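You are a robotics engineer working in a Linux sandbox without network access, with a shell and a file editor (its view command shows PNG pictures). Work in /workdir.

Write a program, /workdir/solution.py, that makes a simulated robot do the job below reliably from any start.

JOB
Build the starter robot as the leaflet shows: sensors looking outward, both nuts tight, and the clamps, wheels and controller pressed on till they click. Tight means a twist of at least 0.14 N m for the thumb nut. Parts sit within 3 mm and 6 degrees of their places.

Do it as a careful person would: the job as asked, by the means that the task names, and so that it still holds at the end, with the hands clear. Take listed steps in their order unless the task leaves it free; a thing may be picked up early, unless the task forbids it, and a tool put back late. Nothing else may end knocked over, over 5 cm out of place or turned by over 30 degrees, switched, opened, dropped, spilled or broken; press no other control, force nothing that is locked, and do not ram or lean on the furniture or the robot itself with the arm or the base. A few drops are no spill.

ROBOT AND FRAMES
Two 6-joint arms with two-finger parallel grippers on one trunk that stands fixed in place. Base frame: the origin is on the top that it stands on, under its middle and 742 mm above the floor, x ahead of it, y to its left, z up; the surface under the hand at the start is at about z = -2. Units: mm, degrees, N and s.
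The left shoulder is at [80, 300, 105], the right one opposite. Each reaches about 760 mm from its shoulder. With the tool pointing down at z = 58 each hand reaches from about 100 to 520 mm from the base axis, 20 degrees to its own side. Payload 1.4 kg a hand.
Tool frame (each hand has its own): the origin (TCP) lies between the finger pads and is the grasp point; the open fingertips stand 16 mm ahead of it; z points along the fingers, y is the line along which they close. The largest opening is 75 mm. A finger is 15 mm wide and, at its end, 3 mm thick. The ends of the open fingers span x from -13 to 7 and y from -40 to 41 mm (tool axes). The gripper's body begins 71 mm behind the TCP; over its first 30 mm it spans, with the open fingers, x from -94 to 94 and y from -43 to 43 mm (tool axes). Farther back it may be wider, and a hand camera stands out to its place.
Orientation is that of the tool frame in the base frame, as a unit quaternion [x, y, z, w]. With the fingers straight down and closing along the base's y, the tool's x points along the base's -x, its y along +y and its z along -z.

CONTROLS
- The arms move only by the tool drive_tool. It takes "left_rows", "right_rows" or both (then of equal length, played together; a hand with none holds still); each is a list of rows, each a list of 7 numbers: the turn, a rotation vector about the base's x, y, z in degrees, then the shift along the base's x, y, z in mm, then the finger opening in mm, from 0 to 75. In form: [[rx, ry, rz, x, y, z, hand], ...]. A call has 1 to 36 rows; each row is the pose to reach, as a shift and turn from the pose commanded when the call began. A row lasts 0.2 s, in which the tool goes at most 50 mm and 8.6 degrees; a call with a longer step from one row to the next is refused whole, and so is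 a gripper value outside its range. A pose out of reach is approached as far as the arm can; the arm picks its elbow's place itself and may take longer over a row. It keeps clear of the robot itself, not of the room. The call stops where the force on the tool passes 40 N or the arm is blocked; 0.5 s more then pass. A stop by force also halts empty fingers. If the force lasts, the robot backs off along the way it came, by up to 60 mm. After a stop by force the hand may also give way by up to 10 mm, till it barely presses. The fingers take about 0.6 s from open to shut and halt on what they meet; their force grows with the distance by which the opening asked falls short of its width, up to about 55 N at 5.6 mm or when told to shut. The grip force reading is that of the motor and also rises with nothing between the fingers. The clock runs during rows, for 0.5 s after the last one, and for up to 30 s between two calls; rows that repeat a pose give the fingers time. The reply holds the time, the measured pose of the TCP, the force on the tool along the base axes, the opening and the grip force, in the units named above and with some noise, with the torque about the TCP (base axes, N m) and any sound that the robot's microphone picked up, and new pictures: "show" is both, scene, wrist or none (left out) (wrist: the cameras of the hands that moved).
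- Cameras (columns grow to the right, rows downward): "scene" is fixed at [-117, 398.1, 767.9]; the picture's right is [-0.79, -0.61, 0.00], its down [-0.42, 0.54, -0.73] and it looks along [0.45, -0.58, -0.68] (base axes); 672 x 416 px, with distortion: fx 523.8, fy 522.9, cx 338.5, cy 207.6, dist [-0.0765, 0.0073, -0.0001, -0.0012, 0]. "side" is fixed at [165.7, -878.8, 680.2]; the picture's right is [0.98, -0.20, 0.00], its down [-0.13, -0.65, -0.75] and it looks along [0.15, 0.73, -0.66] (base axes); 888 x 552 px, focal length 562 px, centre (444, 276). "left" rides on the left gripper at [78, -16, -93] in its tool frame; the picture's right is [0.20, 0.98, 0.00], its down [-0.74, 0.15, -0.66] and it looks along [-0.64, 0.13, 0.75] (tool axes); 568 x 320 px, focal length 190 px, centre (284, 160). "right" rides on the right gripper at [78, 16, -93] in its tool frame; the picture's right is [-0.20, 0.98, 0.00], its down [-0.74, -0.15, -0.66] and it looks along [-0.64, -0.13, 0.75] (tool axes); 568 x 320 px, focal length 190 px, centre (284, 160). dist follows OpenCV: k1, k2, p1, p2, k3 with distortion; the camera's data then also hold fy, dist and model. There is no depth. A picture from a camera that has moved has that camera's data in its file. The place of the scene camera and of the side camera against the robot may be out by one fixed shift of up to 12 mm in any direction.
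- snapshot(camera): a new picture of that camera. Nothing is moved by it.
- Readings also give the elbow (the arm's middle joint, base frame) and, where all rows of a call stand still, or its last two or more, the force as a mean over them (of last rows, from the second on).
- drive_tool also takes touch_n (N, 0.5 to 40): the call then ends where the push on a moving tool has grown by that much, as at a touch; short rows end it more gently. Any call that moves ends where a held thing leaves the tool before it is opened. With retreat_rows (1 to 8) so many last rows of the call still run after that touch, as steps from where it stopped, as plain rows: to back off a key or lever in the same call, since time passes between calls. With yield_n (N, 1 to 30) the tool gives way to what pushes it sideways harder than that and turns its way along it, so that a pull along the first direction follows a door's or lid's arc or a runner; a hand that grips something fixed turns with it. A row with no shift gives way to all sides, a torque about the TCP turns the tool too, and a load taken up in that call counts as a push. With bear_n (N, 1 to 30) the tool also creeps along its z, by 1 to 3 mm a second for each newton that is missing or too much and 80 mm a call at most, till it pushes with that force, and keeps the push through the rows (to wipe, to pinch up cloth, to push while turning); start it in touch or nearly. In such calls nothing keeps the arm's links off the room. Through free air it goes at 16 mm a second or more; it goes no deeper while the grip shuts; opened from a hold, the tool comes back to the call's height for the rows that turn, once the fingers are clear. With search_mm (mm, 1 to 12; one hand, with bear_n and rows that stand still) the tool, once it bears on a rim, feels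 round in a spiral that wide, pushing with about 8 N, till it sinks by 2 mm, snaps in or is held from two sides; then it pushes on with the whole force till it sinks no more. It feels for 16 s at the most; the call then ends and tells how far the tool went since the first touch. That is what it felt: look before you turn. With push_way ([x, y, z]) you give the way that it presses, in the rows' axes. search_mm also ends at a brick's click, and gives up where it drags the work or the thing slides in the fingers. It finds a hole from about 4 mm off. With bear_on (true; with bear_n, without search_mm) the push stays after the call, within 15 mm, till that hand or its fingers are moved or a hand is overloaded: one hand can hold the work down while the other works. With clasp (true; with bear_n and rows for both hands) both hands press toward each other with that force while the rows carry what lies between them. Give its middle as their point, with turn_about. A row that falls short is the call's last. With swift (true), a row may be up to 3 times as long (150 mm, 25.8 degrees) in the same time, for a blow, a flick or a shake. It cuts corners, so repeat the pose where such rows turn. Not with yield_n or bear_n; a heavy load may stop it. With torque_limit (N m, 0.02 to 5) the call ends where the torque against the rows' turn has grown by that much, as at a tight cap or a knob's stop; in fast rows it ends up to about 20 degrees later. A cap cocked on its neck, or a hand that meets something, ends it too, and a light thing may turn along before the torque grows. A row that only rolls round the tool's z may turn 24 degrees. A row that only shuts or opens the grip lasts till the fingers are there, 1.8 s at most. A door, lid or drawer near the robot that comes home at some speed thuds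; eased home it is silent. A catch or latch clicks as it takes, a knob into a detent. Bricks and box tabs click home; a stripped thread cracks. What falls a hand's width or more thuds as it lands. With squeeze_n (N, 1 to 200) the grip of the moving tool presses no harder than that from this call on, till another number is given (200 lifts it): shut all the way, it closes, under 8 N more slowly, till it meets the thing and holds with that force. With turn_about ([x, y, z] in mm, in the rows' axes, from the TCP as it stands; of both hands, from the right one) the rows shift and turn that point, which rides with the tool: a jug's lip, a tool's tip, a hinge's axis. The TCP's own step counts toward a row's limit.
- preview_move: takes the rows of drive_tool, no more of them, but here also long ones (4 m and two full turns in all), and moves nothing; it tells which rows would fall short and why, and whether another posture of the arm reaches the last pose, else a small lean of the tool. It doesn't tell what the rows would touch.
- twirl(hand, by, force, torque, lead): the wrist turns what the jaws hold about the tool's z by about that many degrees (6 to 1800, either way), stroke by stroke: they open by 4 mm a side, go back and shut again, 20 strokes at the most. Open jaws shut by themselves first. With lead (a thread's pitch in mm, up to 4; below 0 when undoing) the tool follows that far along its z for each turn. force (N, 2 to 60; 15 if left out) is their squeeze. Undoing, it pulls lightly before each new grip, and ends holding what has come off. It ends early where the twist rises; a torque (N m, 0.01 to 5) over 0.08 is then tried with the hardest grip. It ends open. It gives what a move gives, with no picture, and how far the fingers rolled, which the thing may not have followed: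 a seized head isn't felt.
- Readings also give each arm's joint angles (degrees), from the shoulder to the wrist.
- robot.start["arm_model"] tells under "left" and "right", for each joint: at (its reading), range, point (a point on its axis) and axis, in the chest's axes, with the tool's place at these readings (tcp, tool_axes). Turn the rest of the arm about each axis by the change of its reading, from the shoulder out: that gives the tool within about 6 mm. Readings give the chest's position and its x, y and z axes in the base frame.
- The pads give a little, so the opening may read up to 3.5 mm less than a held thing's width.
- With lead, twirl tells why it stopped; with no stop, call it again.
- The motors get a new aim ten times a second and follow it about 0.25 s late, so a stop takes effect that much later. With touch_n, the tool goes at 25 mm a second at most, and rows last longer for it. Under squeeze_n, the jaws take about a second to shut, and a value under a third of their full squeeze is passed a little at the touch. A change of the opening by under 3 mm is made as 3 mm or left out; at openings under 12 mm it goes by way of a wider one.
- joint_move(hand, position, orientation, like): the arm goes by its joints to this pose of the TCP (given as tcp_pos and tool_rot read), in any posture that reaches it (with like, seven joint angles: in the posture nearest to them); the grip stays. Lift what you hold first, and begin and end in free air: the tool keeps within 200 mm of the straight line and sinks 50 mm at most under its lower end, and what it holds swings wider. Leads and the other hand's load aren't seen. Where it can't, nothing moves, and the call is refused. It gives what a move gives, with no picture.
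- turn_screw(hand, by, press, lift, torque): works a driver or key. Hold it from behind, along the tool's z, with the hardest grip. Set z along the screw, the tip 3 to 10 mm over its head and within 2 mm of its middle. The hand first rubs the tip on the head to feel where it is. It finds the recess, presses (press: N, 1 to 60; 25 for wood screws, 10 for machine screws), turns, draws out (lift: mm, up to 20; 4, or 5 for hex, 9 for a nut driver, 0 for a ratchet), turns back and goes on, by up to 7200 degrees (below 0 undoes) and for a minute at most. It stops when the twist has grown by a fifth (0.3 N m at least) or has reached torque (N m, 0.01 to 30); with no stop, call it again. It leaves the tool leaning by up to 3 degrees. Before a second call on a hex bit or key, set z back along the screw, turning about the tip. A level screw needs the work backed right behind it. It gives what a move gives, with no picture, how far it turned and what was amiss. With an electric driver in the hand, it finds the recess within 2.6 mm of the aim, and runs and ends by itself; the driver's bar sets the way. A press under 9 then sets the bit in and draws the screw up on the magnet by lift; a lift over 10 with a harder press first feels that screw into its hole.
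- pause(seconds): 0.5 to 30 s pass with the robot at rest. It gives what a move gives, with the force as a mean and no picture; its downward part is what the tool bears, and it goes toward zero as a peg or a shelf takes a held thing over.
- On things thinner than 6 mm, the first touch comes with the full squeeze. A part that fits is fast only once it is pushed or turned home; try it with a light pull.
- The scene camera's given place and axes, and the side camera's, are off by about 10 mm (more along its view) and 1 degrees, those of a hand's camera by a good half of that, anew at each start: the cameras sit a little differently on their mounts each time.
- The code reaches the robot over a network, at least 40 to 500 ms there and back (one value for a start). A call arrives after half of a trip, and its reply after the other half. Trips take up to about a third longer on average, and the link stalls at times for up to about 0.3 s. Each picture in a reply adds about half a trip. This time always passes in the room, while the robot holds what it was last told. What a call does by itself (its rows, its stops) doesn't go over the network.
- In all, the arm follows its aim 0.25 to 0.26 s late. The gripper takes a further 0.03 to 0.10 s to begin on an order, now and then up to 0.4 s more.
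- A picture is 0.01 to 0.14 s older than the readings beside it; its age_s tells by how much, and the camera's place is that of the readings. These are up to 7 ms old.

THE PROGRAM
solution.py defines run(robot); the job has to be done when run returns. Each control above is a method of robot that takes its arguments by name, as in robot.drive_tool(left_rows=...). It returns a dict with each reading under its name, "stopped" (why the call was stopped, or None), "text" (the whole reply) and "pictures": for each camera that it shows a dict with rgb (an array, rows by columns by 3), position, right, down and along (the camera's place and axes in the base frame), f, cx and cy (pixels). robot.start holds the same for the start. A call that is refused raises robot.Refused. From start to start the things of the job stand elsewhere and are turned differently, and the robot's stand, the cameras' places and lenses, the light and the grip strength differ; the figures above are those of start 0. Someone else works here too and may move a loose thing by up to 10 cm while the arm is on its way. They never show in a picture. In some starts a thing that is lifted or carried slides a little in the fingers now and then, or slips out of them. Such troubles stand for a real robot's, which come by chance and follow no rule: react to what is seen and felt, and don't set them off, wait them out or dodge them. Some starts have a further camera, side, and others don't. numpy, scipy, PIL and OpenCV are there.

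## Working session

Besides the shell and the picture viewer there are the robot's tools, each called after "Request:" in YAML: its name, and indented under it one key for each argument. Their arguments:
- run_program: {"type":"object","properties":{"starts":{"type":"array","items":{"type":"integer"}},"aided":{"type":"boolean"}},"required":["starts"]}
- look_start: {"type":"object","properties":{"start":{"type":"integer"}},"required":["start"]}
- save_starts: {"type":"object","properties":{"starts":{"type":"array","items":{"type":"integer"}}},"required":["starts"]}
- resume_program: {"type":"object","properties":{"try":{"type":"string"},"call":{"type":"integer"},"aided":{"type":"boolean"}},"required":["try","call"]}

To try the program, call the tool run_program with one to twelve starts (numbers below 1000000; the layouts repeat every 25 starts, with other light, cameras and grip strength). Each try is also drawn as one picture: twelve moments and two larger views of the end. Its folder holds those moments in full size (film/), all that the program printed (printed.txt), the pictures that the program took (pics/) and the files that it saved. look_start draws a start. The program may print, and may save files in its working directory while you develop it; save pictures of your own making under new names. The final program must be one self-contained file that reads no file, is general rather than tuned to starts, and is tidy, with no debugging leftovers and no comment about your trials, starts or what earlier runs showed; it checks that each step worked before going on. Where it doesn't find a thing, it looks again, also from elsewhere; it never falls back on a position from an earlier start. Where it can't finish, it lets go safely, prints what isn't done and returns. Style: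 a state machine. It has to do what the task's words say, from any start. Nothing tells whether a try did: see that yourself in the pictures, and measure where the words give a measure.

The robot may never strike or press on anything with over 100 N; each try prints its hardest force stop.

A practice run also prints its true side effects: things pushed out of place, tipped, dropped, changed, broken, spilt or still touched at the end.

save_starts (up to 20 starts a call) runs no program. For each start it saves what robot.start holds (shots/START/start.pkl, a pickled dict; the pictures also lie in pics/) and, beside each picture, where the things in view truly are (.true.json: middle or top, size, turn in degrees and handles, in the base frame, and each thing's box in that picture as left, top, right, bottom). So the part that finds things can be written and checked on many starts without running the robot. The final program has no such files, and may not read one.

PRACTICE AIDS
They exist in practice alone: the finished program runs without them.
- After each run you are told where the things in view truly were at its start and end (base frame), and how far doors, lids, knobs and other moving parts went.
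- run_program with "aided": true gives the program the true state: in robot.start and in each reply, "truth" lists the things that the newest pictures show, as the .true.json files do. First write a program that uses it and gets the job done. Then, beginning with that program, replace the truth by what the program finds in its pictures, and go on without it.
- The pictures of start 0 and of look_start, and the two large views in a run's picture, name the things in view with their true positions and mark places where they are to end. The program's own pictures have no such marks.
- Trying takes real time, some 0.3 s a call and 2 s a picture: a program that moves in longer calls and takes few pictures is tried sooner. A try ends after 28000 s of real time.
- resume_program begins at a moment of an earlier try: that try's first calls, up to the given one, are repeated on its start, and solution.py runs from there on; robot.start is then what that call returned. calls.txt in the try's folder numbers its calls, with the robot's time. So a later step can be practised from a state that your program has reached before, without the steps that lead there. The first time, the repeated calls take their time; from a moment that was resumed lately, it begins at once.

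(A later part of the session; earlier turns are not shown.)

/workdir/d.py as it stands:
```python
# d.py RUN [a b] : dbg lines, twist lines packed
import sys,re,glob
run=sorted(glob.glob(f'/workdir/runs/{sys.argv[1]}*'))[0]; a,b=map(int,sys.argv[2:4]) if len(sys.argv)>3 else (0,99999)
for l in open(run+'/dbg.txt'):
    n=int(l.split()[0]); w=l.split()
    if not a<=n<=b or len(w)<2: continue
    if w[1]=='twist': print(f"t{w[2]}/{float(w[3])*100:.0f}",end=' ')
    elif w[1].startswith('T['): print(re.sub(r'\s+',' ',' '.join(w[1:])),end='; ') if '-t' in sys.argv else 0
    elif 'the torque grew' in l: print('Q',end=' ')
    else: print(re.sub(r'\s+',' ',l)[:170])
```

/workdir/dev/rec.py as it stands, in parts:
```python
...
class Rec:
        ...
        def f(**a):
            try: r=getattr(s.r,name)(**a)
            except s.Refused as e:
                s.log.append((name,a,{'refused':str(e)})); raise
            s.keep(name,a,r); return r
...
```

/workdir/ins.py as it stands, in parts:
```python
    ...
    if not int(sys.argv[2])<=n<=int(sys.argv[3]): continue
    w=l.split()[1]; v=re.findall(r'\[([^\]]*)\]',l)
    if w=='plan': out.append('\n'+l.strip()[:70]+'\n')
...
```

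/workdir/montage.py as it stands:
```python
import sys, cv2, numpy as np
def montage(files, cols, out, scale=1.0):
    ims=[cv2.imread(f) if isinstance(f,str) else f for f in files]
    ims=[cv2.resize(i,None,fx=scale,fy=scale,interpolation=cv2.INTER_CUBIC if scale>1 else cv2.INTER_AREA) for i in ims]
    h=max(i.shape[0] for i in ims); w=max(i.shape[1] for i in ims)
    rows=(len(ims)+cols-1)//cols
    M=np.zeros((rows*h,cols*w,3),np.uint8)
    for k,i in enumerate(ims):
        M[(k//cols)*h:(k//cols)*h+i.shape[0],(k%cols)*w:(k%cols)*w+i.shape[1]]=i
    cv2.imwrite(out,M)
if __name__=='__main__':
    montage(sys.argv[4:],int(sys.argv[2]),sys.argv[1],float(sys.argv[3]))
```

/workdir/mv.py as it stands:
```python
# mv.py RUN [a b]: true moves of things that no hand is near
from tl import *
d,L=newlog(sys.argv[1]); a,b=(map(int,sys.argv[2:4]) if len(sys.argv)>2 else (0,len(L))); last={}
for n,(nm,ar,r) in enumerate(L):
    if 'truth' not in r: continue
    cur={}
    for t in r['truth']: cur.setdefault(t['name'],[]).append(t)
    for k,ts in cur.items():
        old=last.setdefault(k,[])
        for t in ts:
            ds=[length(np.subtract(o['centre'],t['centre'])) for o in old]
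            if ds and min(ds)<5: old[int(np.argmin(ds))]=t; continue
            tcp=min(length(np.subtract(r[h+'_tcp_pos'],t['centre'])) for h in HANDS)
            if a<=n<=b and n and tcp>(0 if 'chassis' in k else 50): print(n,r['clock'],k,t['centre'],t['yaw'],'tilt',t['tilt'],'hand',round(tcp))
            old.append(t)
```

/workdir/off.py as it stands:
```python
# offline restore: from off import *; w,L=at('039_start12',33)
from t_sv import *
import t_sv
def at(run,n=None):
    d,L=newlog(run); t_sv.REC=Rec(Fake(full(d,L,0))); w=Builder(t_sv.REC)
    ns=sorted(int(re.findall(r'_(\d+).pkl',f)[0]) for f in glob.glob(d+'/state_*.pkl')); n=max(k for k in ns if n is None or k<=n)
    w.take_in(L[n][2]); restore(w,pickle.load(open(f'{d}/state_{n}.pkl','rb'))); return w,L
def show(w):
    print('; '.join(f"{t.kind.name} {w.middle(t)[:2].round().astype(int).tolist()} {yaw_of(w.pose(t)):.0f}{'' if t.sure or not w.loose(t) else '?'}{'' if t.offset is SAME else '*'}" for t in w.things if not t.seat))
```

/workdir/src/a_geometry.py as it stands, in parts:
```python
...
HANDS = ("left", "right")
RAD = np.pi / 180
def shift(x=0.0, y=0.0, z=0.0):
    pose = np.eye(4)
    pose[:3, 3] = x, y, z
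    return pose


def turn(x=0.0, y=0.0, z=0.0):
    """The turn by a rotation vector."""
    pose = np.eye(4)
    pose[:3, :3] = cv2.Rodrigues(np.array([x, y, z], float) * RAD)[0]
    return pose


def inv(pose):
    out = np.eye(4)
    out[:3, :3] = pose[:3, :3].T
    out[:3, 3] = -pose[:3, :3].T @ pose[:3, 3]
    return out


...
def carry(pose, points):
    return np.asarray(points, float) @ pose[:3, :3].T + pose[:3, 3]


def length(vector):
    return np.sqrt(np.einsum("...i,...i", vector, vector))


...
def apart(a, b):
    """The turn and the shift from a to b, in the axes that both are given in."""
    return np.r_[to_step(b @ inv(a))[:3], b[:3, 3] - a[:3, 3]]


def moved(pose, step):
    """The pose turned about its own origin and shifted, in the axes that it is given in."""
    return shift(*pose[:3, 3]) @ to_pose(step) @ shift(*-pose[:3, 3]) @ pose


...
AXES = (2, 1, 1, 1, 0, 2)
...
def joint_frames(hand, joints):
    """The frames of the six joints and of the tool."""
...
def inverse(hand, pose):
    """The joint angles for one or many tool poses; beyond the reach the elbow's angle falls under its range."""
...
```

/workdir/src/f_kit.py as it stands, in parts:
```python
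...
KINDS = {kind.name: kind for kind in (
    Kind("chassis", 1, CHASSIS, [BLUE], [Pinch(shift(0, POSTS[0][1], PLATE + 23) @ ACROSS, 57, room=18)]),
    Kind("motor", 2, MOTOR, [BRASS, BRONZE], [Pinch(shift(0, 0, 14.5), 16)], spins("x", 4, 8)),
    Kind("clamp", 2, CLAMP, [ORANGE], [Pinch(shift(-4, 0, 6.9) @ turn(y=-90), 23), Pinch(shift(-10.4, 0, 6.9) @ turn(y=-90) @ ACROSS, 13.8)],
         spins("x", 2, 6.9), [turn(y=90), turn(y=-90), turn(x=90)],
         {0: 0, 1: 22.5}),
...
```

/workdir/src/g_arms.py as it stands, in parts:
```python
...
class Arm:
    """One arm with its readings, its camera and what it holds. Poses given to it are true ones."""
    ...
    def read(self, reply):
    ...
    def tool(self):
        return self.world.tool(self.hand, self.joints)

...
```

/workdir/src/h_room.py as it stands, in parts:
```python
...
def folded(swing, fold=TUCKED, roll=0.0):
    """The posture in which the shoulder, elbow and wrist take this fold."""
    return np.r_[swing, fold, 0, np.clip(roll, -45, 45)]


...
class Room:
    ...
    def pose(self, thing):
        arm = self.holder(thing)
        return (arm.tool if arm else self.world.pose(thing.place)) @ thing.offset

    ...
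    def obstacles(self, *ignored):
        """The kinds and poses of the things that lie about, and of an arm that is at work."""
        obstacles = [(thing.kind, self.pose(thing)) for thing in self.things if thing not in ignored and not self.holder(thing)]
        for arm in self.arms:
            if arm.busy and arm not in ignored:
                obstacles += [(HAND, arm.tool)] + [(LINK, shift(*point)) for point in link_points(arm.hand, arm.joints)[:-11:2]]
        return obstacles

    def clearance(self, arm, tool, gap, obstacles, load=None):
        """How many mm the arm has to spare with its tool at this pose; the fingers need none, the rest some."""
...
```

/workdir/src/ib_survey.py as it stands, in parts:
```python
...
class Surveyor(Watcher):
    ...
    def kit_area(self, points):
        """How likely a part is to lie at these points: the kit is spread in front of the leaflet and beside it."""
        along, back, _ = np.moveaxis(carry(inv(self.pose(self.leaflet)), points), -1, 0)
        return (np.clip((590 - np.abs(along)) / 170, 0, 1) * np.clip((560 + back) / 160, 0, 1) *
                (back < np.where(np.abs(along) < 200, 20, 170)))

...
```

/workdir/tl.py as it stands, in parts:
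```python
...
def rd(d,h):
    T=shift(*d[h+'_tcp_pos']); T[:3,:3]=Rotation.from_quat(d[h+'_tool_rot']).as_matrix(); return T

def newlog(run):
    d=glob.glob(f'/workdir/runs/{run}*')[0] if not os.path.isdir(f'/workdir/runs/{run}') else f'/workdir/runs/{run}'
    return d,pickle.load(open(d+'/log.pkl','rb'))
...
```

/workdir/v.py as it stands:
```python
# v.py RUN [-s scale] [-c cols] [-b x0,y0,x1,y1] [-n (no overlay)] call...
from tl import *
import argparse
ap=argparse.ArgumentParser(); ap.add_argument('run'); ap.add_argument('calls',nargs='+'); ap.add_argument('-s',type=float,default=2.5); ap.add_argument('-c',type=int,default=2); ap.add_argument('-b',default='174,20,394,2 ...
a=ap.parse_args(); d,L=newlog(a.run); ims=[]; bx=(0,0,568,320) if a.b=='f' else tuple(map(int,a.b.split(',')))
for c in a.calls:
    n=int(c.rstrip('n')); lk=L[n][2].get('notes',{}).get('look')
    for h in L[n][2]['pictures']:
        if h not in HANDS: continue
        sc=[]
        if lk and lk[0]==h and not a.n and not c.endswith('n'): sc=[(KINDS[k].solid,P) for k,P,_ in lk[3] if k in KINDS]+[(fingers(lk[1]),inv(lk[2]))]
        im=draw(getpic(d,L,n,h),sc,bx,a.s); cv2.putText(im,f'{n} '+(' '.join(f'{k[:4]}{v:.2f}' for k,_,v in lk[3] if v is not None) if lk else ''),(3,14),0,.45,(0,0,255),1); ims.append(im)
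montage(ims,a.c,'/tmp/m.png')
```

```bash
cd /workdir && cat > tf.py <<'E'
# tf.py RUN a b : true pose (chassis frame) of the thing nearest to a tcp, at logged lines
from tl import *
d,L=newlog(sys.argv[1]); a,b=map(int,sys.argv[2:4]); name=sys.argv[4]
for l in open(d+'/dbg.txt'):
    n=int(l.split()[0]); w=l.split()[1]
    if a<=n<=b and w in('above','in','wiggled','pushed','tap','fitted') and 'truth' in L[n][2]:
        T=L[n][2]['truth']; c=[t for t in T if 'chassis' in t['name']]; o=[t for t in T if name in t['name'] and ('clamp' in t['name'])==(name=='clamp')]
        if not c or not o: continue
        c=c[0]; o=min(o,key=lambda t:min(length(np.subtract(t['centre'],L[n][2][h+'_tcp_pos'])) for h in HANDS)); C=inv(shift(*c['centre'])@turn(z=c['yaw'])@shift(z=-24.5))
        v=re.findall(r'\[([^\]]*)\]',l)
        print(n,w[0],' '.join(v[0].split()),'| T',carry(C,o['centre']).round(1),'yaw',(o['yaw']-c['yaw']+45)%90-45,'tilt',o['tilt'],'ch',c['centre'][:2],c['yaw'],c['tilt'])
E
python3 tf.py 039_start0 105 160 clamp; python3 tf.py 039_start19 175 195 clamp; python3 v.py 039_start0 113 116 116n -c 3 -s 2.5 -b 200,60,370,220
```

```text
113 a -0.1 -0.1 0. 0.3 0.2 19.3 | T [24.9 27.2 40.5] yaw 1.0 tilt 0 ch [303.0, -231.0] -7.0 0
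114 i 0.3 -0.6 0.1 0.4 0.9 13.3 | T [24.7 28.2 34.5] yaw 1.0 tilt 1 ch [303.0, -231.0] -7.0 0
115 i 0.1 -0.5 0.1 -0.1 0.3 8.1 | T [23.9 27.1 29.5] yaw 1.0 tilt 1 ch [303.0, -231.0] -7.0 0
116 i 0.2 -0.7 0.1 -0.2 0.1 7.3 | T [23.9 27.1 28.5] yaw 1.0 tilt 1 ch [303.0, -231.0] -7.0 0
118 w 0.4 -0.4 0.2 1. 2.5 7.4 | T [23.9 27.1 28.5] yaw 1.0 tilt 1 ch [305.0, -230.0] -7.0 0
119 i 0.6 -0.6 -0. -0.3 0.1 7.1 | T [23.9 27.1 28.5] yaw 1.0 tilt 1 ch [305.0, -230.0] -7.0 0
122 w 0.8 -0.2 0.1 1.5 2.1 7.4 | T [23.8 28.1 28.5] yaw 1.0 tilt 1 ch [307.0, -229.0] -7.0 0
123 i 0.9 -0.9 -0.1 -0. 0.3 7.5 | T [23.8 28.1 29.5] yaw 1.0 tilt 1 ch [307.0, -229.0] -7.0 0
125 w 1.3 -1. 0. 0.8 -1.8 7.3 | T [23.9 27.1 29.5] yaw 1.0 tilt 2 ch [307.0, -229.0] -7.0 0
126 i 1.1 -0.9 0.2 -0.1 -0.1 7.1 | T [23.9 27.1 28.5] yaw 1.0 tilt 1 ch [307.0, -229.0] -7.0 0
127 w 0.8 -0.9 -0. 0.2 2. 7.5 | T [23.9 27.1 29.5] yaw 1.0 tilt 1 ch [308.0, -227.0] -7.0 0
128 i 0.8 -0.7 -0. 0.1 0.3 7.4 | T [23.9 27.1 29.5] yaw 1.0 tilt 1 ch [308.0, -227.0] -7.0 0
132 w 1. 0.2 0.2 3.3 0. 7.2 | T [24.2 27.7 29.5] yaw 0.0 tilt 1 ch [310.0, -227.0] -6.0 0
133 i 0.9 -1. -0.3 0.4 0.2 7.3 | T [24.3 26.7 28.5] yaw 0.0 tilt 1 ch [310.0, -227.0] -6.0 0
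139 a -0. -0.1 0.3 0.7 0.3 18. | T [25.2 27.8 39.5] yaw 0.0 tilt 0 ch [310.0, -227.0] -6.0 0
140 i 0.4 -0.2 0.3 1.1 0.4 14.1 | T [25.3 26.8 35.5] yaw 0.0 tilt 0 ch [310.0, -227.0] -6.0 0
141 i 0.5 -0.4 0.3 2.4 0. 12.2 | T [25.9 27.4 34.5] yaw 1.0 tilt 1 ch [310.0, -227.0] -7.0 0
142 i 0.4 -0.4 0.5 2.5 0.2 10.1 | T [26.9 27.5 31.5] yaw 1.0 tilt 1 ch [310.0, -227.0] -7.0 0
143 i 0.3 -0.3 0.5 1.7 0.1 7.6 | T [25.7 28.3 29.5] yaw 1.0 tilt 0 ch [310.0, -228.0] -7.0 0
144 i 0.4 -0.4 0.5 1.7 0.1 7.4 | T [25.7 28.3 28.5] yaw 1.0 tilt 1 ch [310.0, -228.0] -7.0 0
149 w 0.7 -1.9 -0.1 -0.4 -0.6 7.6 | T [23.8 28.1 29.5] yaw 1.0 tilt 2 ch [310.0, -228.0] -7.0 0
150 i 0.7 -0.4 0. 1. 0.6 7.5 | T [24.7 28.2 29.5] yaw 1.0 tilt 1 ch [310.0, -228.0] -7.0 0
155 w 1. -2. -0.3 -0.8 1.1 7.6 | T [24.2 27.7 29.5] yaw -1.0 tilt 2 ch [310.0, -227.0] -6.0 0
156 i 0.7 -0.5 0.2 -0. 0.7 7.5 | T [24.2 27.7 29.5] yaw 0.0 tilt 1 ch [310.0, -227.0] -6.0 0
159 w 1.3 0.3 0.5 1.8 0.3 7.1 | T [24.9 27.2 29.5] yaw 1.0 tilt 1 ch [310.0, -227.0] -7.0 0
160 i 1. -0.5 0.4 1.4 0.2 7.2 | T [25.9 27.4 29.5] yaw 1.0 tilt 1 ch [310.0, -227.0] -7.0 0
179 a 0.1 0.3 -0.2 -0.6 0.3 16.7 | T [23.  27.5 38.5] yaw 0.0 tilt 0 ch [321.0, 20.0] 4.0 0
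180 i 0.2 -0.1 -0.2 -0.3 -0. 10.3 | T [23.  27.5 32.5] yaw 0.0 tilt 0 ch [321.0, 20.0] 4.0 0
181 i 0. -0.2 0. -0.4 0.1 7.2 | T [23.  27.5 28.5] yaw 0.0 tilt 0 ch [321.0, 20.0] 4.0 0
182 i -0. -0.2 -0. -0.4 -0. 6.2 | T [23.  27.5 27.5] yaw 0.0 tilt 0 ch [321.0, 20.0] 4.0 0
183 i -0. -0.2 0. -0.5 -0.1 6. | T [23.  27.5 27.5] yaw 0.0 tilt 0 ch [321.0, 20.0] 4.0 0
188 w 0.9 0.6 0.1 2.4 -2.7 6.1 | T [23.9 26.4 27.5] yaw 0.0 tilt 1 ch [323.0, 18.0] 4.0 0
189 i -0.4 -0.9 0.4 -0.2 0.1 5.9 | T [23.  27.5 27.5] yaw 0.0 tilt 1 ch [323.0, 18.0] 4.0 0
195 w 1.3 0.6 0.6 1.6 -1.7 5.6 | T [23.4 26.8 27.5] yaw 1.0 tilt 1 ch [324.0, 17.0] 3.0 0
```

View /tmp/m.png

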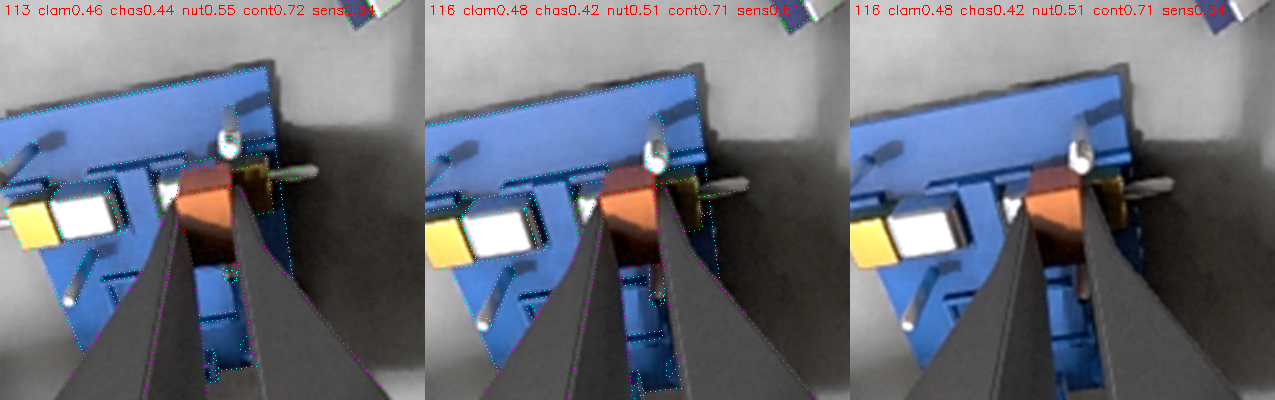

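```bash
cd /workdir && for s in 0 3 8 15 19; do python3 d.py 039_start$s | grep -E "picked|plan" | awk '/plan/{k=$3} /picked/{printf "%s %s %s | ", $1,k,substr($0,index($0,"["))}'; echo; done | sed 's/  */ /g' | cut -c1-900; python3 tf.py 039_start6 22 80 motor | cut -c1-110; python3 tf.py 039_start8 38 90 motor| cut -c1-110
```

```text
29 motor [ 0.2 0.2 -0.3 -0.5 0.1 -1. ] | 57 motor [ 0.1 -0. -0.2 -0.1 -0.2 -0.8] | 86 clamp [-0.1 -0.4 0. -3.6 0.3 3.3] | 106 clamp [-0. -0.1 0.1 -0.9 -0.1 -2.7] | 
42 motor [-0.1 0. -0.1 -0.5 0.3 -0.7] | 71 motor [ 0.1 -0.3 -0.1 0.4 0. 1. ] | 97 clamp [-0. 0. 0. 2.7 0. 3.4] | 117 clamp [-0. -0.1 -0.1 0.8 0. 0.8] | 146 clamp [ 0. -0.1 -0. 0.1 0.1 1.4] | 166 clamp [-0. 0. -0. 2.4 -0.2 2.8] | 183 clamp [-0. 0. -0. -0.2 0.1 -0.6] | 213 wheel [-0. -0.1 0. -0.7 0. -0.6] | 249 wheel [-0. 0.2 -0.1 -0.2 0. -0.5] | 284 battery [-0. 0.1 -0. -1.5 0.1 -2.1] | 302 battery [-0. -0.2 0. -0.4 -0.1 -2. ] | 323 sensor [-0. -0.7 0. -0.3 0. -1.1] | 354 sensor [-0. -0.4 -0. -0.3 0. 1.1] | 374 sensor [-0. -0.2 0. -0.7 -0. 0.2] | 
50 motor [ 0.1 -0.2 -0.2 0. 0.4 -3.2] | 144 motor [ 0. -0.4 -0. 0.2 0.1 -0.1] | 171 clamp [-0.1 -0.1 0. 2.8 0.2 3.3] | 191 clamp [-0.1 -0.2 -0. -0.6 0.3 1. ] | 
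31 motor [ 0.1 0.3 -0.2 1.1 0.2 -0.9] | 58 motor [-0.1 0. 0.2 0.5 0.1 -0.6] | 87 clamp [ 0. -0.5 0.1 -1. -0.1 1.3] | 105 clamp [ 0. -0.1 -0. -1.9 0. 1.8] | 125 clamp [-0. -0.1 0.1 -1.1 0. 0. ] | 
22 motor [-0.1 0. 0. -0. 0.1 -0.5] | 45 motor [ 0. -0.5 -0.1 0.6 -0. -2.4] | 68 clamp [ 0. -0.3 -0. 1. 0.1 0.9] | 86 clamp [ 0. -0.1 0. -1.5 -0.4 3.1] | 105 clamp [-0. -0.2 -0. -0.9 0.1 -1.5] | 138 clamp [-0. 0. 0. -0.6 0.2 1.7] | 156 clamp [ 0. -0. -0. -0.8 -0.4 3.4] | 175 clamp [ 0. -0. -0.1 0. 0.1 -2.3] | 401 clamp [-0.1 0. 0. 0.3 0.3 -0.4] | 449 wheel [ 0. -0.2 -0.1 1.2 -0.4 1.7] | 
42 a 0.2 -0.1 -0.1 2. 0.7 11.6 | T [33.1 28.8 31.5] yaw 0.0 tilt 90 ch [356.0, -81.0] -176.0 0
43 i -0.3 0.2 0.3 0.2 -0.7 9. | T [32.  27.8 29.5] yaw 11.0 tilt 90 ch [356.0, -81.0] -176.0 0
44 i -0.3 0.2 0.2 -0.2 -1.1 7.3 | T [31.  26.9 27.5] yaw 10.0 tilt 90 ch [356.0, -81.0] -176.0 0
45 i -0.3 0.1 0.1 -0.8 -1.5 5.2 | T [31.  26.9 25.5] yaw 7.0 tilt 90 ch [357.0, -81.0] -176.0 0
46 i -0.4 0.1 0.1 -0.9 -1.3 5. | T [31.  26.9 25.5] yaw 4.0 tilt 90 ch [357.0, -81.0] -176.0 0
48 p -0.4 1.4 -0.1 -0.2 -1.1 6.2 | T [31.5 27.4 26.5] yaw -39.0 tilt 91 ch [363.0, -80.0] -175.0 0
50 w -0.3 1.3 -0.1 -2.8 1. 4.9 | T [31.1 27.9 25.5] yaw -45.0 tilt 91 ch [364.0, -80.0] -174.0 0
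51 i -0.3 0.4 -0.3 -0.7 -1. 5.1 | T [31.  26.9 25.5] yaw 8.0 tilt 90 ch [364.0, -80.0] -174.0 0
53 p -0.7 4.5 0.5 -19.3 -3.5 4.3 | T [31.1 27.9 24.5] yaw -6.0 tilt 93 ch [382.0, -75.0] -174.0 0
62 w -0.7 4.4 0.4 -1.8 1.3 4.3 | T [31.5 27.4 24.5] yaw -4.0 tilt 93 ch [367.0, -83.0] -175.0 0
63 i 0.2 0.3 1.6 -0.2 -0.6 4.9 | T [31.5 27.4 25.5] yaw -33.0 tilt 89 ch [366.0, -81.0] -175.0 0
65 p 0.9 4.8 2.1 -18.6 -0.7 4.6 | T [32.6 28.3 25.5] yaw -36.0 tilt 92 ch [385.0, -79.0] -175.0 0
74 w 0.6 4.9 2.1 -2.6 1.5 4.1 | T [32.  27.8 24.5] yaw -29.0 tilt 92 ch [370.0, -84.0] -176.0 0
75 i -0.1 0.1 0.8 0.3 -0.5 3.2 | T [31.5 27.4 24.5] yaw 14.0 tilt 88 ch [369.0, -81.0] -175.0 0
77 p -0.7 9.1 1.3 -42.1 -5.6 4.4 | T [32.6 28.3 24.5] yaw 7.0 tilt 85 ch [413.0, -72.0] -175.0 0
58 a 0.1 -0.1 0.1 1.4 -0.1 10.7 | T [32.  26.6 32.5] yaw -12.0 tilt 90 ch [294.0, 136.0] -70.0 0
59 i 0.1 -0.4 0.2 1.6 -0. 8.2 | T [32.  26.6 29.5] yaw -24.0 tilt 90 ch [294.0, 136.0] -70.0 0
60 i -0. -0. 0.2 1.8 0.2 5.1 | T [32.4 27.6 26.5] yaw -8.0 tilt 90 ch [294.0, 136.0] -70.0 0
61 i 0.2 -0.4 0.2 0.9 -0.1 3.1 | T [31.4 27.9 24.5] yaw -39.0 tilt 90 ch [293.0, 136.0] -70.0 0
62 i 0.1 -0.5 0.2 1.1 -0.2 3. | T [31.4 27.9 24.5] yaw -39.0 tilt 90 ch [293.0, 136.0] -70.0 0
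64 p 0. 0.2 0.2 1. -0.2 3.3 | T [31.4 27.9 24.5] yaw -9.0 tilt 90 ch [292.0, 137.0] -70.0 0
66 w 0.1 0.2 0.2 -1.6 1.6 2.8 | T [31.4 27.9 24.5] yaw -3.0 tilt 90 ch [292.0, 139.0] -70.0 0
67 i 0.2 0.1 -0.4 1.2 0.1 3. | T [31.4 27.9 24.5] yaw -22.0 tilt 90 ch [292.0, 139.0] -70.0 0
69 p 0. 0.9 -0.3 1. -0.2 3.5 | T [31.4 27.9 24.5] yaw -3.0 tilt 91 ch [290.0, 141.0] -70.0 0
72 w 0.1 0.6 -0.4 -3.2 1.9 2.9 | T [31.9 27.4 24.5] yaw -12.0 tilt 91 ch [290.0, 145.0] -69.0 0
73 i 0.4 0.5 -0.7 1.4 -0.2 3.3 | T [31.9 27.4 24.5] yaw -32.0 tilt 91 ch [290.0, 145.0] -69.0 0
75 p 0.2 1.2 -0.4 1.2 -0.1 3.2 | T [31.4 27.9 24.5] yaw -5.0 tilt 91 ch [290.0, 145.0] -70.0 0
77 w 0.2 1.1 -0.2 -2.3 0.6 3.6 | T [31.4 27.9 24.5] yaw -7.0 tilt 91 ch [288.0, 148.0] -70.0 0
78 i 0.3 -0.2 -0.1 1.2 -0.1 3. | T [31.4 27.9 24.5] yaw 20.0 tilt 90 ch [288.0, 148.0] -70.0 0
80 p 0.3 0.6 -0.1 1.1 -0.4 3.4 | T [30.6 26.8 24.5] yaw -22.0 tilt 91 ch [287.0, 149.0] -69.0 0
83 f 287, 150, 20 | T [31.9 27.4 22.5] yaw -7.0 tilt 91 ch [287.0, 150.0] -69.0 0
```

```bash
cd /workdir && cat > rw.py <<'E'
# rw.py RUN calls... : last row, reading change, force, joints
from tl import *
d,L=newlog(sys.argv[1])
for n in map(int,sys.argv[2:]):
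    nm,a,r=L[n]
    for h in HANDS:
        if h+'_rows' in a:
            rows=np.array(a[h+'_rows']); c=[t for t in r.get('truth',[]) if 'chassis' in t['name']]
            print(n,h[0],len(rows),'cmd',rows[-1].round(1),'got',apart(rd(L[n-1][2],h),rd(r,h)).round(1),'F',np.round(r[h+'_force']),'q',np.round(r[h+'_joint angles'])[[0,1,3,4,5,6]],c and c[0]['centre'])
E
python3 rw.py 039_start6 46 47 48 51 52 53 64 65 75 76 77 | sed 's/  */ /g;s/\. / /g'; python3 rw.py 039_start8 62 63 64 68 69 74 75 79 80| sed 's/  */ /g;s/\. / /g'; python3 v.py 039_start6 51n 53n 77n -c 3 -s 2 -b 180,40,390,240
```

```text
46 r 4 cmd [ 0 -0 0 0.9 -0.8 -2.1 0 ] got [-0 0.1 0 0.3 -0.5 -0.3] F [-1 -0 1.] q [32 23 96 58 90 29.] [357.0, -81.0, 23.0]
47 r 5 cmd [ -0.6 -6.7 -0.6 30.2 2.7 -20.4 0 ] got [-0.1 -1.4 0.4 6.9 0 -1.4] F [-1 -0 14.] q [32 24 96 57 91 28.] [362.0, -80.0, 23.0]
48 r 5 cmd [ 0.8 5.1 1.1 -24.7 -1.8 23.9 0 ] got [ 0.2 0 0.5 -1.7 1.3 3.1] F [-1 -1 -1.] q [32 23 96 57 91 28.] [363.0, -80.0, 23.0]
51 r 4 cmd [-0.2 1.4 0.6 -2.7 2.9 -3.6 0 ] got [-0.2 0.9 0.5 -0.6 1.2 -0.2] F [-0 -1 1.] q [32 25 94 58 91 27.] [364.0, -80.0, 23.0]
52 r 7 cmd [ -0.7 -8.7 -0.6 40.1 3.3 -27.8 0 ] got [ 0.4 -4.5 0.2 18.6 3.6 -1.8] F [-2 0 17.] q [32 25 94 54 93 26.] [382.0, -76.0, 23.0]
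53 r 5 cmd [ 1.4 3.7 1.2 -21.6 0.5 31.3 0 ] got [ 0.4 0.1 0.4 -0.4 0.8 2.4] F [-0 -1 -0.] q [32 25 94 54 92 26.] [382.0, -75.0, 23.0]
64 r 9 cmd [ -1.2 -10.9 -0.9 51.4 3.8 -36.8 0 ] got [-0.7 -4.7 -0 19.5 1 -2.5] F [-5 -0 19.] q [32 25 94 54 94 26.] [385.0, -79.0, 23.0]
65 r 7 cmd [ 0.6 5.6 1.3 -32 -2.9 40.1 0 ] got [ 0.3 0.1 0.4 -2 1 3.4] F [-0 0 -0.] q [32 25 94 55 94 26.] [385.0, -79.0, 23.0]
75 r 7 cmd [ 1.1 4.5 -1.5 5.2 1.7 -2.9 0 ] got [ 0.3 5 -1.3 0.7 0.8 -2.4] F [-2 -1 0.] q [32 26 94 58 91 27.] [369.0, -81.0, 23.0]
76 r 11 cmd [ -2 -13.8 -1.4 66 2.9 -50.4 0 ] got [ 1.1 -8.9 -0 37.9 6.8 -3.4] F [-6 -2 24.] q [31 26 94 50 94 26.] [407.0, -73.0, 23.0]
77 r 8 cmd [ 3 4.7 2.2 -27.6 4.3 51.3 0 ] got [ 0.5 -0.7 0.2 3.3 1.9 3.4] F [-1 -2 -1.] q [31 26 93 50 94 26.] [413.0, -72.0, 23.0]
62 l 4 cmd [ 0 -0 0.2 1.1 -1.4 -1.7 0 ] got [ 0 0 0 0 -0.3 -0.2] F [-0 1 2.] q [ 38 22 99 58 89 -38.] [293.0, 136.0, 20.0]
63 l 6 cmd [ 5.5 6.1 0.6 -21.7 21.5 -17.9 0 ] got [ 0.7 0.5 -0.1 -1.7 2 -0.7] F [ 1 -2 12.] q [ 38 23 99 59 89 -38.] [293.0, 136.0, 20.0]
64 l 6 cmd [ -5.1 -5.8 -0.6 20.2 -20.6 22 0 ] got [-0.2 -0 -0.1 0 -1.2 1.2] F [ 1 0 -1.] q [ 38 22 99 59 89 -38.] [292.0, 137.0, 20.0]
68 l 8 cmd [ 7.3 8 0.6 -28 28.8 -23.1 0 ] got [ 0.8 0.5 0.2 -1.6 3.2 -1.3] F [ 1 -4 16.] q [ 38 22 100 59 89 -39.] [292.0, 139.0, 20.0]
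69 l 8 cmd [ -6.5 -7.7 -0.5 26.7 -25.4 26.8 0 ] got [-0.1 -0.1 0 0.3 0 2.1] F [ 1 -1 0.] q [ 38 22 100 59 89 -39.] [290.0, 141.0, 20.0]
74 l 11 cmd [ 9.5 10.5 0.6 -37.2 38.1 -29.3 0 ] got [ 1.2 1.2 0.2 -3.6 4.1 -2.6] F [ 2 -5 21.] q [ 38 22 101 59 90 -39.] [290.0, 145.0, 20.0]
75 l 9 cmd [ -7.8 -9.4 -0.6 33.8 -31.9 31.5 0 ] got [-0.5 -0.6 -0.3 2.5 -3.3 2.9] F [-2 2 0.] q [ 38 22 100 59 90 -39.] [290.0, 145.0, 20.0]
79 l 14 cmd [ 12 13.6 0.9 -50.5 47.4 -36 0 ] got [ 1.4 1.6 0.1 -5 4.3 -3.6] F [ 3 -7 26.] q [ 37 21 103 58 90 -39.] [288.0, 148.0, 20.0]
80 l 12 cmd [-10.6 -12.7 -0.8 46 -43.8 36.7 0 ] got [-0.5 -1 0 2.8 -2.2 4.3] F [-1 1 -0.] q [ 37 20 102 58 90 -39.] [287.0, 149.0, 20.0]
```

View /tmp/m.png

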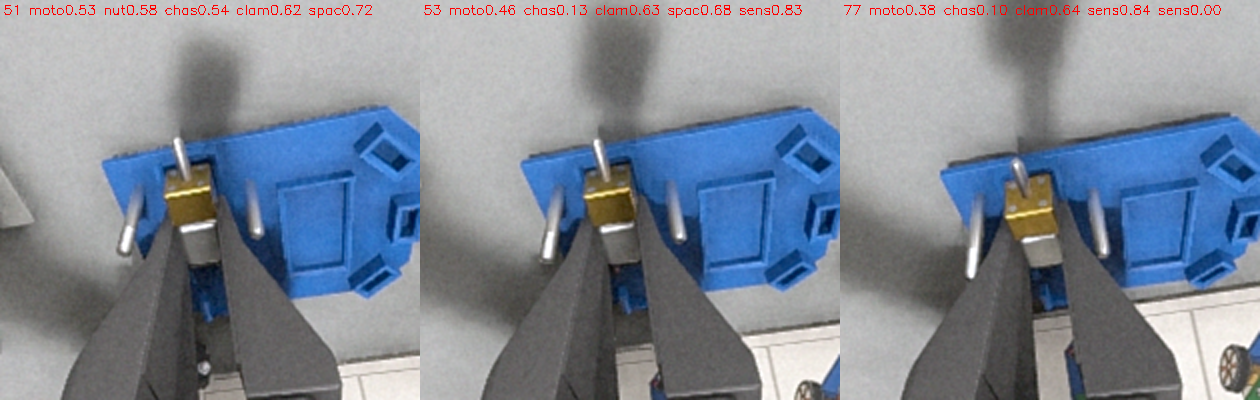

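```bash
cd /workdir && cat > t_k.py <<'E'
from tl import *
class W:
    def travel(s,*a): pass
for run in sorted(glob.glob('runs/039_*'))+['runs/038_start11']:
    d,L=newlog(run[5:]); arms={h:Arm(h,W(),None) for h in HANDS}; cmd={h:None for h in HANDS}; X=[];Y=[]; prev={}
    for n,(nm,a,r) in enumerate(L):
        if 'refused' in r or 'left_force' not in r: continue
        for h in HANDS:
            arm=arms[h]; arm.read(r)
            if nm=='joint_move' and a['hand']==h:
                T=shift(*a['position']); T[:3,:3]=Rotation.from_quat(a['orientation']).as_matrix(); cmd[h]=T
            elif h+'_rows' in a and cmd[h] is not None: cmd[h]=moved(cmd[h],np.array(a[h+'_rows'][-1][:6]))
            if r.get('stopped') or 'out of reach' in r['text']: cmd[h]=None
            if cmd[h] is None: prev.pop(h,None); continue
            fr=joint_frames(h,arm.joints); p=fr[-1][:3,3]
            tau=-np.array([(np.cross(p-f[:3,3],np.array(r[h+'_force']))/1000+arm.torque)@f[:3,ax] for f,ax in zip(fr,AXES)])
            lag=(inverse(h,cmd[h])-arm.joints)*RAD
            if h+'_rows' in a: X.append(lag);Y.append(tau)
    X,Y=np.array(X),np.array(Y)
    fit=[np.polyfit(X[:,j],Y[:,j],1) for j in range(6)]
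    print(run[5:],len(X),'K',np.round([f[0] for f in fit],1),'b',np.round([f[1] for f in fit],2),'res',np.round([np.std(Y[:,j]-np.polyval(fit[j],X[:,j])) for j in range(6)],2))
E
python3 t_k.py | sed 's/  */ /g'
```

```text
039_start0 529 K [18.2 30.1 49.6 13.2 9. 2.1] b [ 0.03 0.25 0.01 0.06 0.02 -0.01] res [0.2 0.37 0.39 0.23 0.1 0.05]
039_start12 31 K [ 4.8 -4.1 28.3 -7.1 1.5 -1.3] b [-0.02 0.03 0.11 0.05 0. 0.01] res [0.17 0.15 0.33 0.31 0.09 0.05]
039_start15 183 K [44.3 75. 66.3 9.9 8.8 6.1] b [ 0.03 -0.1 0.14 -0. -0.01 0.01] res [0.23 0.43 0.51 0.31 0.09 0.05]
039_start19 471 K [32.7 76.3 67.2 11.3 9.1 3.4] b [-0.02 -0.04 0.07 0. 0.02 0.01] res [0.25 0.57 0.57 0.35 0.11 0.06]
039_start2 29 K [49. 24. 29.2 5. 9.1 4.6] b [-0.01 0.08 0.1 0.06 -0.04 0.01] res [0.26 0.42 0.46 0.28 0.08 0.05]
039_start3 387 K [14.5 49.8 48.6 8.5 9. 0.6] b [ 0.01 0.02 -0. -0.01 -0. 0. ] res [0.19 0.37 0.54 0.3 0.1 0.04]
039_start6 271 K [53.1 74.7 72.6 8.9 8.4 1.6] b [-0.01 -0.09 0.05 -0.03 0.02 0. ] res [0.26 0.58 0.52 0.36 0.1 0.05]
039_start8 264 K [44.2 77.4 71.9 8. 9.6 3.7] b [ 0.02 0.01 0.05 -0.02 0.02 0.01] res [0.22 0.48 0.52 0.28 0.1 0.05]
038_start11 63 K [ 6.5 74.7 42.8 5.4 9. 8.4] b [-0.02 -0.04 0.03 -0.04 0.01 -0. ] res [0.18 0.55 0.64 0.26 0.09 0.05]
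```

```bash
cd /workdir && cat > st.py <<'E'
# st.py RUNGLOB : heights through each insertion
import sys,re,glob
for run in sorted(glob.glob(f'/workdir/runs/{sys.argv[1]}*')):
  out=[]
  for l in open(run+'/dbg.txt'):
    w=l.split(); v=re.findall(r'\[([^\]]*)\]',l)
    if len(w)<2: continue
    if w[1]=='plan': k=w[2]; new=True
    elif w[1] in('above','in','wiggled','pushed','tap'):
        e=[float(x) for x in v[0].split()]
        if new: out.append(f'\n {w[0]} {k}'); new=False
        if w[1]=='in':
            if out[-1][0]=='(': out.pop()
            out.append(f'({e[3]:.1f},{e[4]:.1f},{e[5]:.1f})')
        else: out.append({'above':'A','wiggled':'w','tap':'t'}.get(w[1]) or f'P{e[5]:.1f}')
  print(run[14:],'\n'.join(x[:int(sys.argv[2]) if len(sys.argv)>2 else 150] for x in ' '.join(out).split('\n')))
E
python3 st.py 039
```

```text
039_start0 
 37 motor A (0.4,0.4,2.7) P-0.6 
 65 motor A (0.6,0.4,-0.5) P-1.6 
 113 clamp A (-0.2,0.1,7.3) w (-0.3,0.1,7.1) w (-0.0,0.3,7.5) w (-0.1,-0.1,7.1) w (0.1,0.3,7.4) w (0.4,0.2,7.3) A (1.7,0.1,7.4) w (1.0,0.6,7.5) w (-0.
 224 clamp A (0.6,0.6,6.8) w (0.1,0.5,7.1) w (0.2,0.4,6.7) w (0.4,0.2,6.7) w (0.3,0.4,6.7) w (0.5,0.5,6.6) A (3.6,0.8,7.8) w (0.1,0.7,7.5) w (-0.1,0.5
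 329 clamp A (1.6,0.6,7.2) w (0.6,0.7,7.4) w (0.4,0.8,7.5) w (0.7,0.6,7.1) w (-1.3,0.6,7.3) w (-0.6,0.5,7.1) A (0.2,-0.1,7.2) w (0.1,-0.0,7.1) w (0.2,
 439 clamp A (1.6,1.2,8.6) w (-0.1,1.0,8.3) w (0.2,1.3,8.5) w (1.4,1.1,8.6) w (-0.5,1.2,8.5) w (1.3,1.0,8.7) A (0.1,1.1,9.1) w (0.1,1.2,8.8) w (-1.3,0
039_start12 
039_start15 
 39 motor A (0.5,-0.2,3.6) P0.2 
 66 motor A (-0.2,2.1,8.0) w (-0.3,-0.0,4.3) P0.2 
 129 clamp A (-0.7,-0.1,2.9)
039_start19 
 26 motor A (0.3,0.2,3.4) P-0.5 
 49 motor A (2.1,0.7,5.0) P1.3 
 110 clamp A (0.3,-0.5,5.1) 
 179 clamp A (-0.5,-0.1,6.0) w (-0.2,0.1,5.9) w (-0.2,0.1,5.9) w (-0.2,-0.1,5.9) w (-0.2,-0.2,5.7) w (-0.1,-0.1,5.8) A (1.6,-0.1,10.4) w (-0.0,-0.1,5.
 283 clamp A (-0.2,-0.1,5.5) w (0.0,-0.3,5.7) w (0.1,-0.3,5.7) w (0.1,-0.3,5.5) w (0.1,-0.3,5.5) w (0.3,0.1,6.0) A (0.5,-0.2,5.6) w (0.3,-0.3,5.4) w (
 407 clamp A (0.6,-0.6,4.8)
039_start2 
039_start3 
 50 motor A (-0.4,0.7,3.9) P0.4 
 79 motor A (-0.4,-0.3,2.1) P-0.7 
 121 clamp A (-0.5,-0.0,2.2) 
 187 clamp A (0.9,-0.1,0.6) 
 217 wheel A (-2.4,0.1,-0.4) 
 253 wheel A (3.0,-0.1,0.0) 
 306 battery A (0.1,0.4,0.9) P1.2 
 327 sensor A (-0.3,0.1,5.8) P4.1 w P3.4 w P-0.7 
 378 sensor A (-0.1,0.2,5.5) P4.0 w P0.6
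039_start6 
 42 motor A (-0.9,-1.3,5.0) P6.2 w (-0.7,-1.0,5.1) P4.3 w (-0.2,-0.6,4.9) P4.6 w (0.3,-0.5,3.2) P4.4 
 91 motor A (1.4,-0.3,6.7) w (1.8,-1.3,7.6) w (0.9,-0.5,3.8) P3.4 w (1.0,-0.7,3.3) P2.2 w (1.5,-0.3,3.6) P2.0 w (0.7,-0.6,3.4) P1.5 
 190 motor A (-1.8,0.3,7.8) w (-0.2,-1.1,3.6) P2.8 w (-0.4,-1.0,2.7) P3.2 w (-0.0,-1.1,2.7) P2.6 w (0.1,-1.2,2.7) P2.8
039_start8 
 58 motor A (1.1,-0.2,3.0) P3.3 w (1.2,0.1,3.0) P3.5 w (1.4,-0.2,3.3) P3.2 w (1.2,-0.1,3.0) P3.4 
 152 motor A (0.7,-0.1,2.5) P-0.9 
 195 clamp A (0.9,0.2,0.6)
```

```bash
cd /workdir && cat > t_p.py <<'E'
from tl import *
for run,n,k in (('039_start0',106,'clamp'),('039_start8',50,'motor'),('039_start19',175,'clamp'),('039_start19',45,'motor'),('039_start3',302,'battery')):
    d,L=newlog(run); out=[]
    for m in range(n-9,n+1):
        lk=L[m][2].get('notes',{}).get('look'); h=L[n][2]['notes']['look'][0]; a=L[m][1]
        s=f"c{a[h+'_rows'][-1][5]:.1f}>z{L[m][2][h+'_tcp_pos'][2]:.1f}" if h+'_rows' in a else ''
        if lk:
            P=min((carry(lk[2]@P,KINDS[k].solid.middle) for kk,P,_ in lk[3] if kk==k),key=length); s+=f"[{P[2]:.1f}]"
        out.append(s)
    print(run,n,*out)
E
python3 t_p.py
```

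```text
039_start0 106 c-36.2>z73.6[71.2] c-26.4>z47.5[45.1] c-10.4>z37.3 c-5.1>z30.8[27.8] c-7.2>z24.8 c-1.3>z23.3 c0.0>z21.8[17.9] c0.0>z21.8 c14.9>z33.8 c34.6>z70.5[17.5]
039_start8 50 c-2.6>z72.4[68.6] c-28.2>z45.5[42.1] c-11.7>z34.0 c-5.2>z28.4[25.7] c-9.3>z20.6 c-1.5>z18.2 c0.0>z15.9[13.2] c0.0>z15.9 c15.0>z26.1 c35.1>z62.1[13.3]
039_start19 175  c-39.7>z67.7[71.0] c-26.7>z43.0[46.5] c-11.9>z31.3 c-5.2>z25.9[29.0] c-8.6>z16.6 c0.0>z15.3[18.4] c0.0>z15.3 c15.0>z26.8 c35.0>z61.9[18.1]
039_start19 45 c-40.6>z67.6[67.8] c-27.1>z38.1[38.2] c-6.0>z32.0 c-4.8>z29.7[29.5] c-11.3>z20.3 c-1.9>z18.3 c0.0>z16.7[15.5] c0.0>z16.8 c14.9>z27.2 c34.5>z61.6[15.3]
039_start3 302 c15.6>z67.1[67.8] c-29.3>z38.6[39.4] c-10.9>z27.6 c-5.0>z23.3[24.0] c-9.5>z13.7 c0.1>z13.8 c0.0>z12.0[12.5] c0.0>z12.0 c15.0>z22.4 c35.0>z57.5[12.5]
```

```bash
cd /workdir && cat > t_a.py <<'E'
from off import *
w,L=at('039_start3'); show(w); a=w.arms[1]; print(a.joints,a.tool[:3,3],w.arms[0].joints)
def why(w,arm,T,gap=14,load=None):
    b=w.clearance(arm,T,gap,[],load); return round(float(b),1),[(ob[0].name,round(float(v),1)) for ob in w.obstacles() if (v:=w.clearance(arm,T,gap,[ob],load))<min(b,9)]
for sw in range(-125,60,12): print(sw,why(w,a,w.world.tool('right',folded(sw))),end=' ')
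w,L=at('039_start8'); print(); show(w); P=inv(w.pose(w.leaflet)); print(carry(P,(374,497,0)),w.kit_area(np.array([374,497,0.])))
E
python3 t_a.py; python3 mv.py 039_start8 | grep -i clamp;  python3 rw.py 039_start15 170 171 172 173 174 175 176 177 178 | sed 's/  */ /g;s/\. / /g'; python3 mv.py 039_start15 160 180; python3 v.py 039_start15 170 171 172 173 174 175 176 177 -c 4 -s 1.5
```

```text
leaflet [475, -25] -134; controller [374, 419] -32; chassis [246, 205] -134; spacer [530, 364] 28; deck [529, 225] -116; spacer [262, 75] -0; nut [314, 124] -0; nut [308, -8] 7; strip [191, -62] 45; spacer [111, -3] -10; sensor [205, -147] -101; wheel stand [341, 342] 49; wheel stand [160, 21] -114
[ 25.   -9.9 121.   80.9  -0.2  -0.2] [ 175.1 -251.3  109.4] [-22.5  -5.9 122.8  70.9   1.9 -23.7]
-125 (22.0, [('leaflet', -176.1)]) -113 (22.0, [('leaflet', -162.5)]) -101 (22.0, [('leaflet', -138.5)]) -89 (22.0, [('leaflet', -105.1)]) -77 (22.0, [('leaflet', -67.1)]) -65 (22.0, [('leaflet', -69.3)]) -53 (22.0, [('leaflet', -83.3)]) -41 (22.0, [('leaflet', -86.3)]) -29 (22.0, [('leaflet', -78.1)]) -17 (22.0, [('leaflet', -59.1)]) -5 (22.0, [('leaflet', -30.1)]) 7 (22.0, [('leaflet', 7.3)]) 19 (22.0, [('leaflet', -2.2)]) 31 (22.0, []) 43 (22.0, []) 55 (22.0, []) 
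leaflet [554, 108] -99; strip [296, -155] 84; controller [157, 125] -172; sensor [178, 39] -170; wheel [241, -19] -78?; nut [350, -47] -0; battery [241, 293] 134; chassis [289, 138] -71; spacer [287, 41] 4; spacer [432, 201] 10; wheel [313, 366] 108; deck [403, 389] -82; nut [395, -216] 7; sensor [347, -242] 9; sensor [133, -65] -150; spacer [222, -301] 0; spacer [107, 150] 0?; spacer [281, -195] 0?
[-355.7 -143.1    4.2] 1.0
170 l 3 cmd [ 0.6 1 0.1 -5.4 2.9 -4.3 37 ] got [-0.2 -0.2 0.1 0.2 0.4 -0.3] F [-0 0 6.] q [ 25 -22 152 19 84 -8.] [342.0, 31.0, 16.0]
171 l 3 cmd [ 0.8 1.2 -0 -5.6 2.6 -3.9 37 ] got [ 0 -0.1 0.3 -0.5 -0.6 -0.2] F [-0 0 8.] q [ 25 -22 152 19 84 -7.] [342.0, 31.0, 16.0]
172 l 4 cmd [ 0.6 1.1 -0.2 -2.3 1.2 -6.3 37 ] got [ 0.3 0.8 -0.1 -0.7 -0.8 -2.3] F [-2 3 13.] q [ 25 -21 152 19 84 -7.] [342.0, 31.0, 16.0]
173 l 6 cmd [ 0.7 -0.8 0.9 11.8 -6.5 -8.1 37 ] got [ 0.5 2.3 -0.3 -2.1 -6.3 -8.5] F [-12 4 25.] q [ 27 -18 151 18 84 -6.] [342.0, 31.0, 16.0]
174 l 4 cmd [-0.5 -4 1.2 16.5 -2.2 4.8 37 ] got [-0.2 0.1 1.3 1.1 0 0.1] F [-15 1 26.] q [ 27 -18 151 18 85 -5.] [342.0, 31.0, 16.0]
175 l 4 cmd [ 0.5 -1.4 -0.1 5.6 1.6 1.6 37 ] got [-0.2 -0.2 -0.1 0.2 0.1 0.1] F [-16 3 26.] q [ 27 -18 151 18 84 -5.] [342.0, 31.0, 16.0]
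176 l 4 cmd [ 0.3 -0.2 -0.5 0.5 0.8 0 37 ] got [ 0.2 -0.1 -0.3 -0.1 0.1 -0.1] F [-15 2 26.] q [ 27 -18 151 18 85 -5.] [342.0, 31.0, 16.0]
177 l 1 cmd [ 0 0 0 0 0 0 28.] got [ 0.6 -0.6 0.2 2.2 2.9 -0.3] F [-11 3 23.] q [ 26 -18 151 17 85 -5.] [342.0, 31.0, 16.0]
178 l 1 cmd [0 0 0 0 0 0 0.] got [-0.3 -0.3 -0.2 1.7 -0.3 2.2] F [-2 1 2.] q [ 26 -18 151 17 85 -6.] [342.0, 31.0, 16.0]
```

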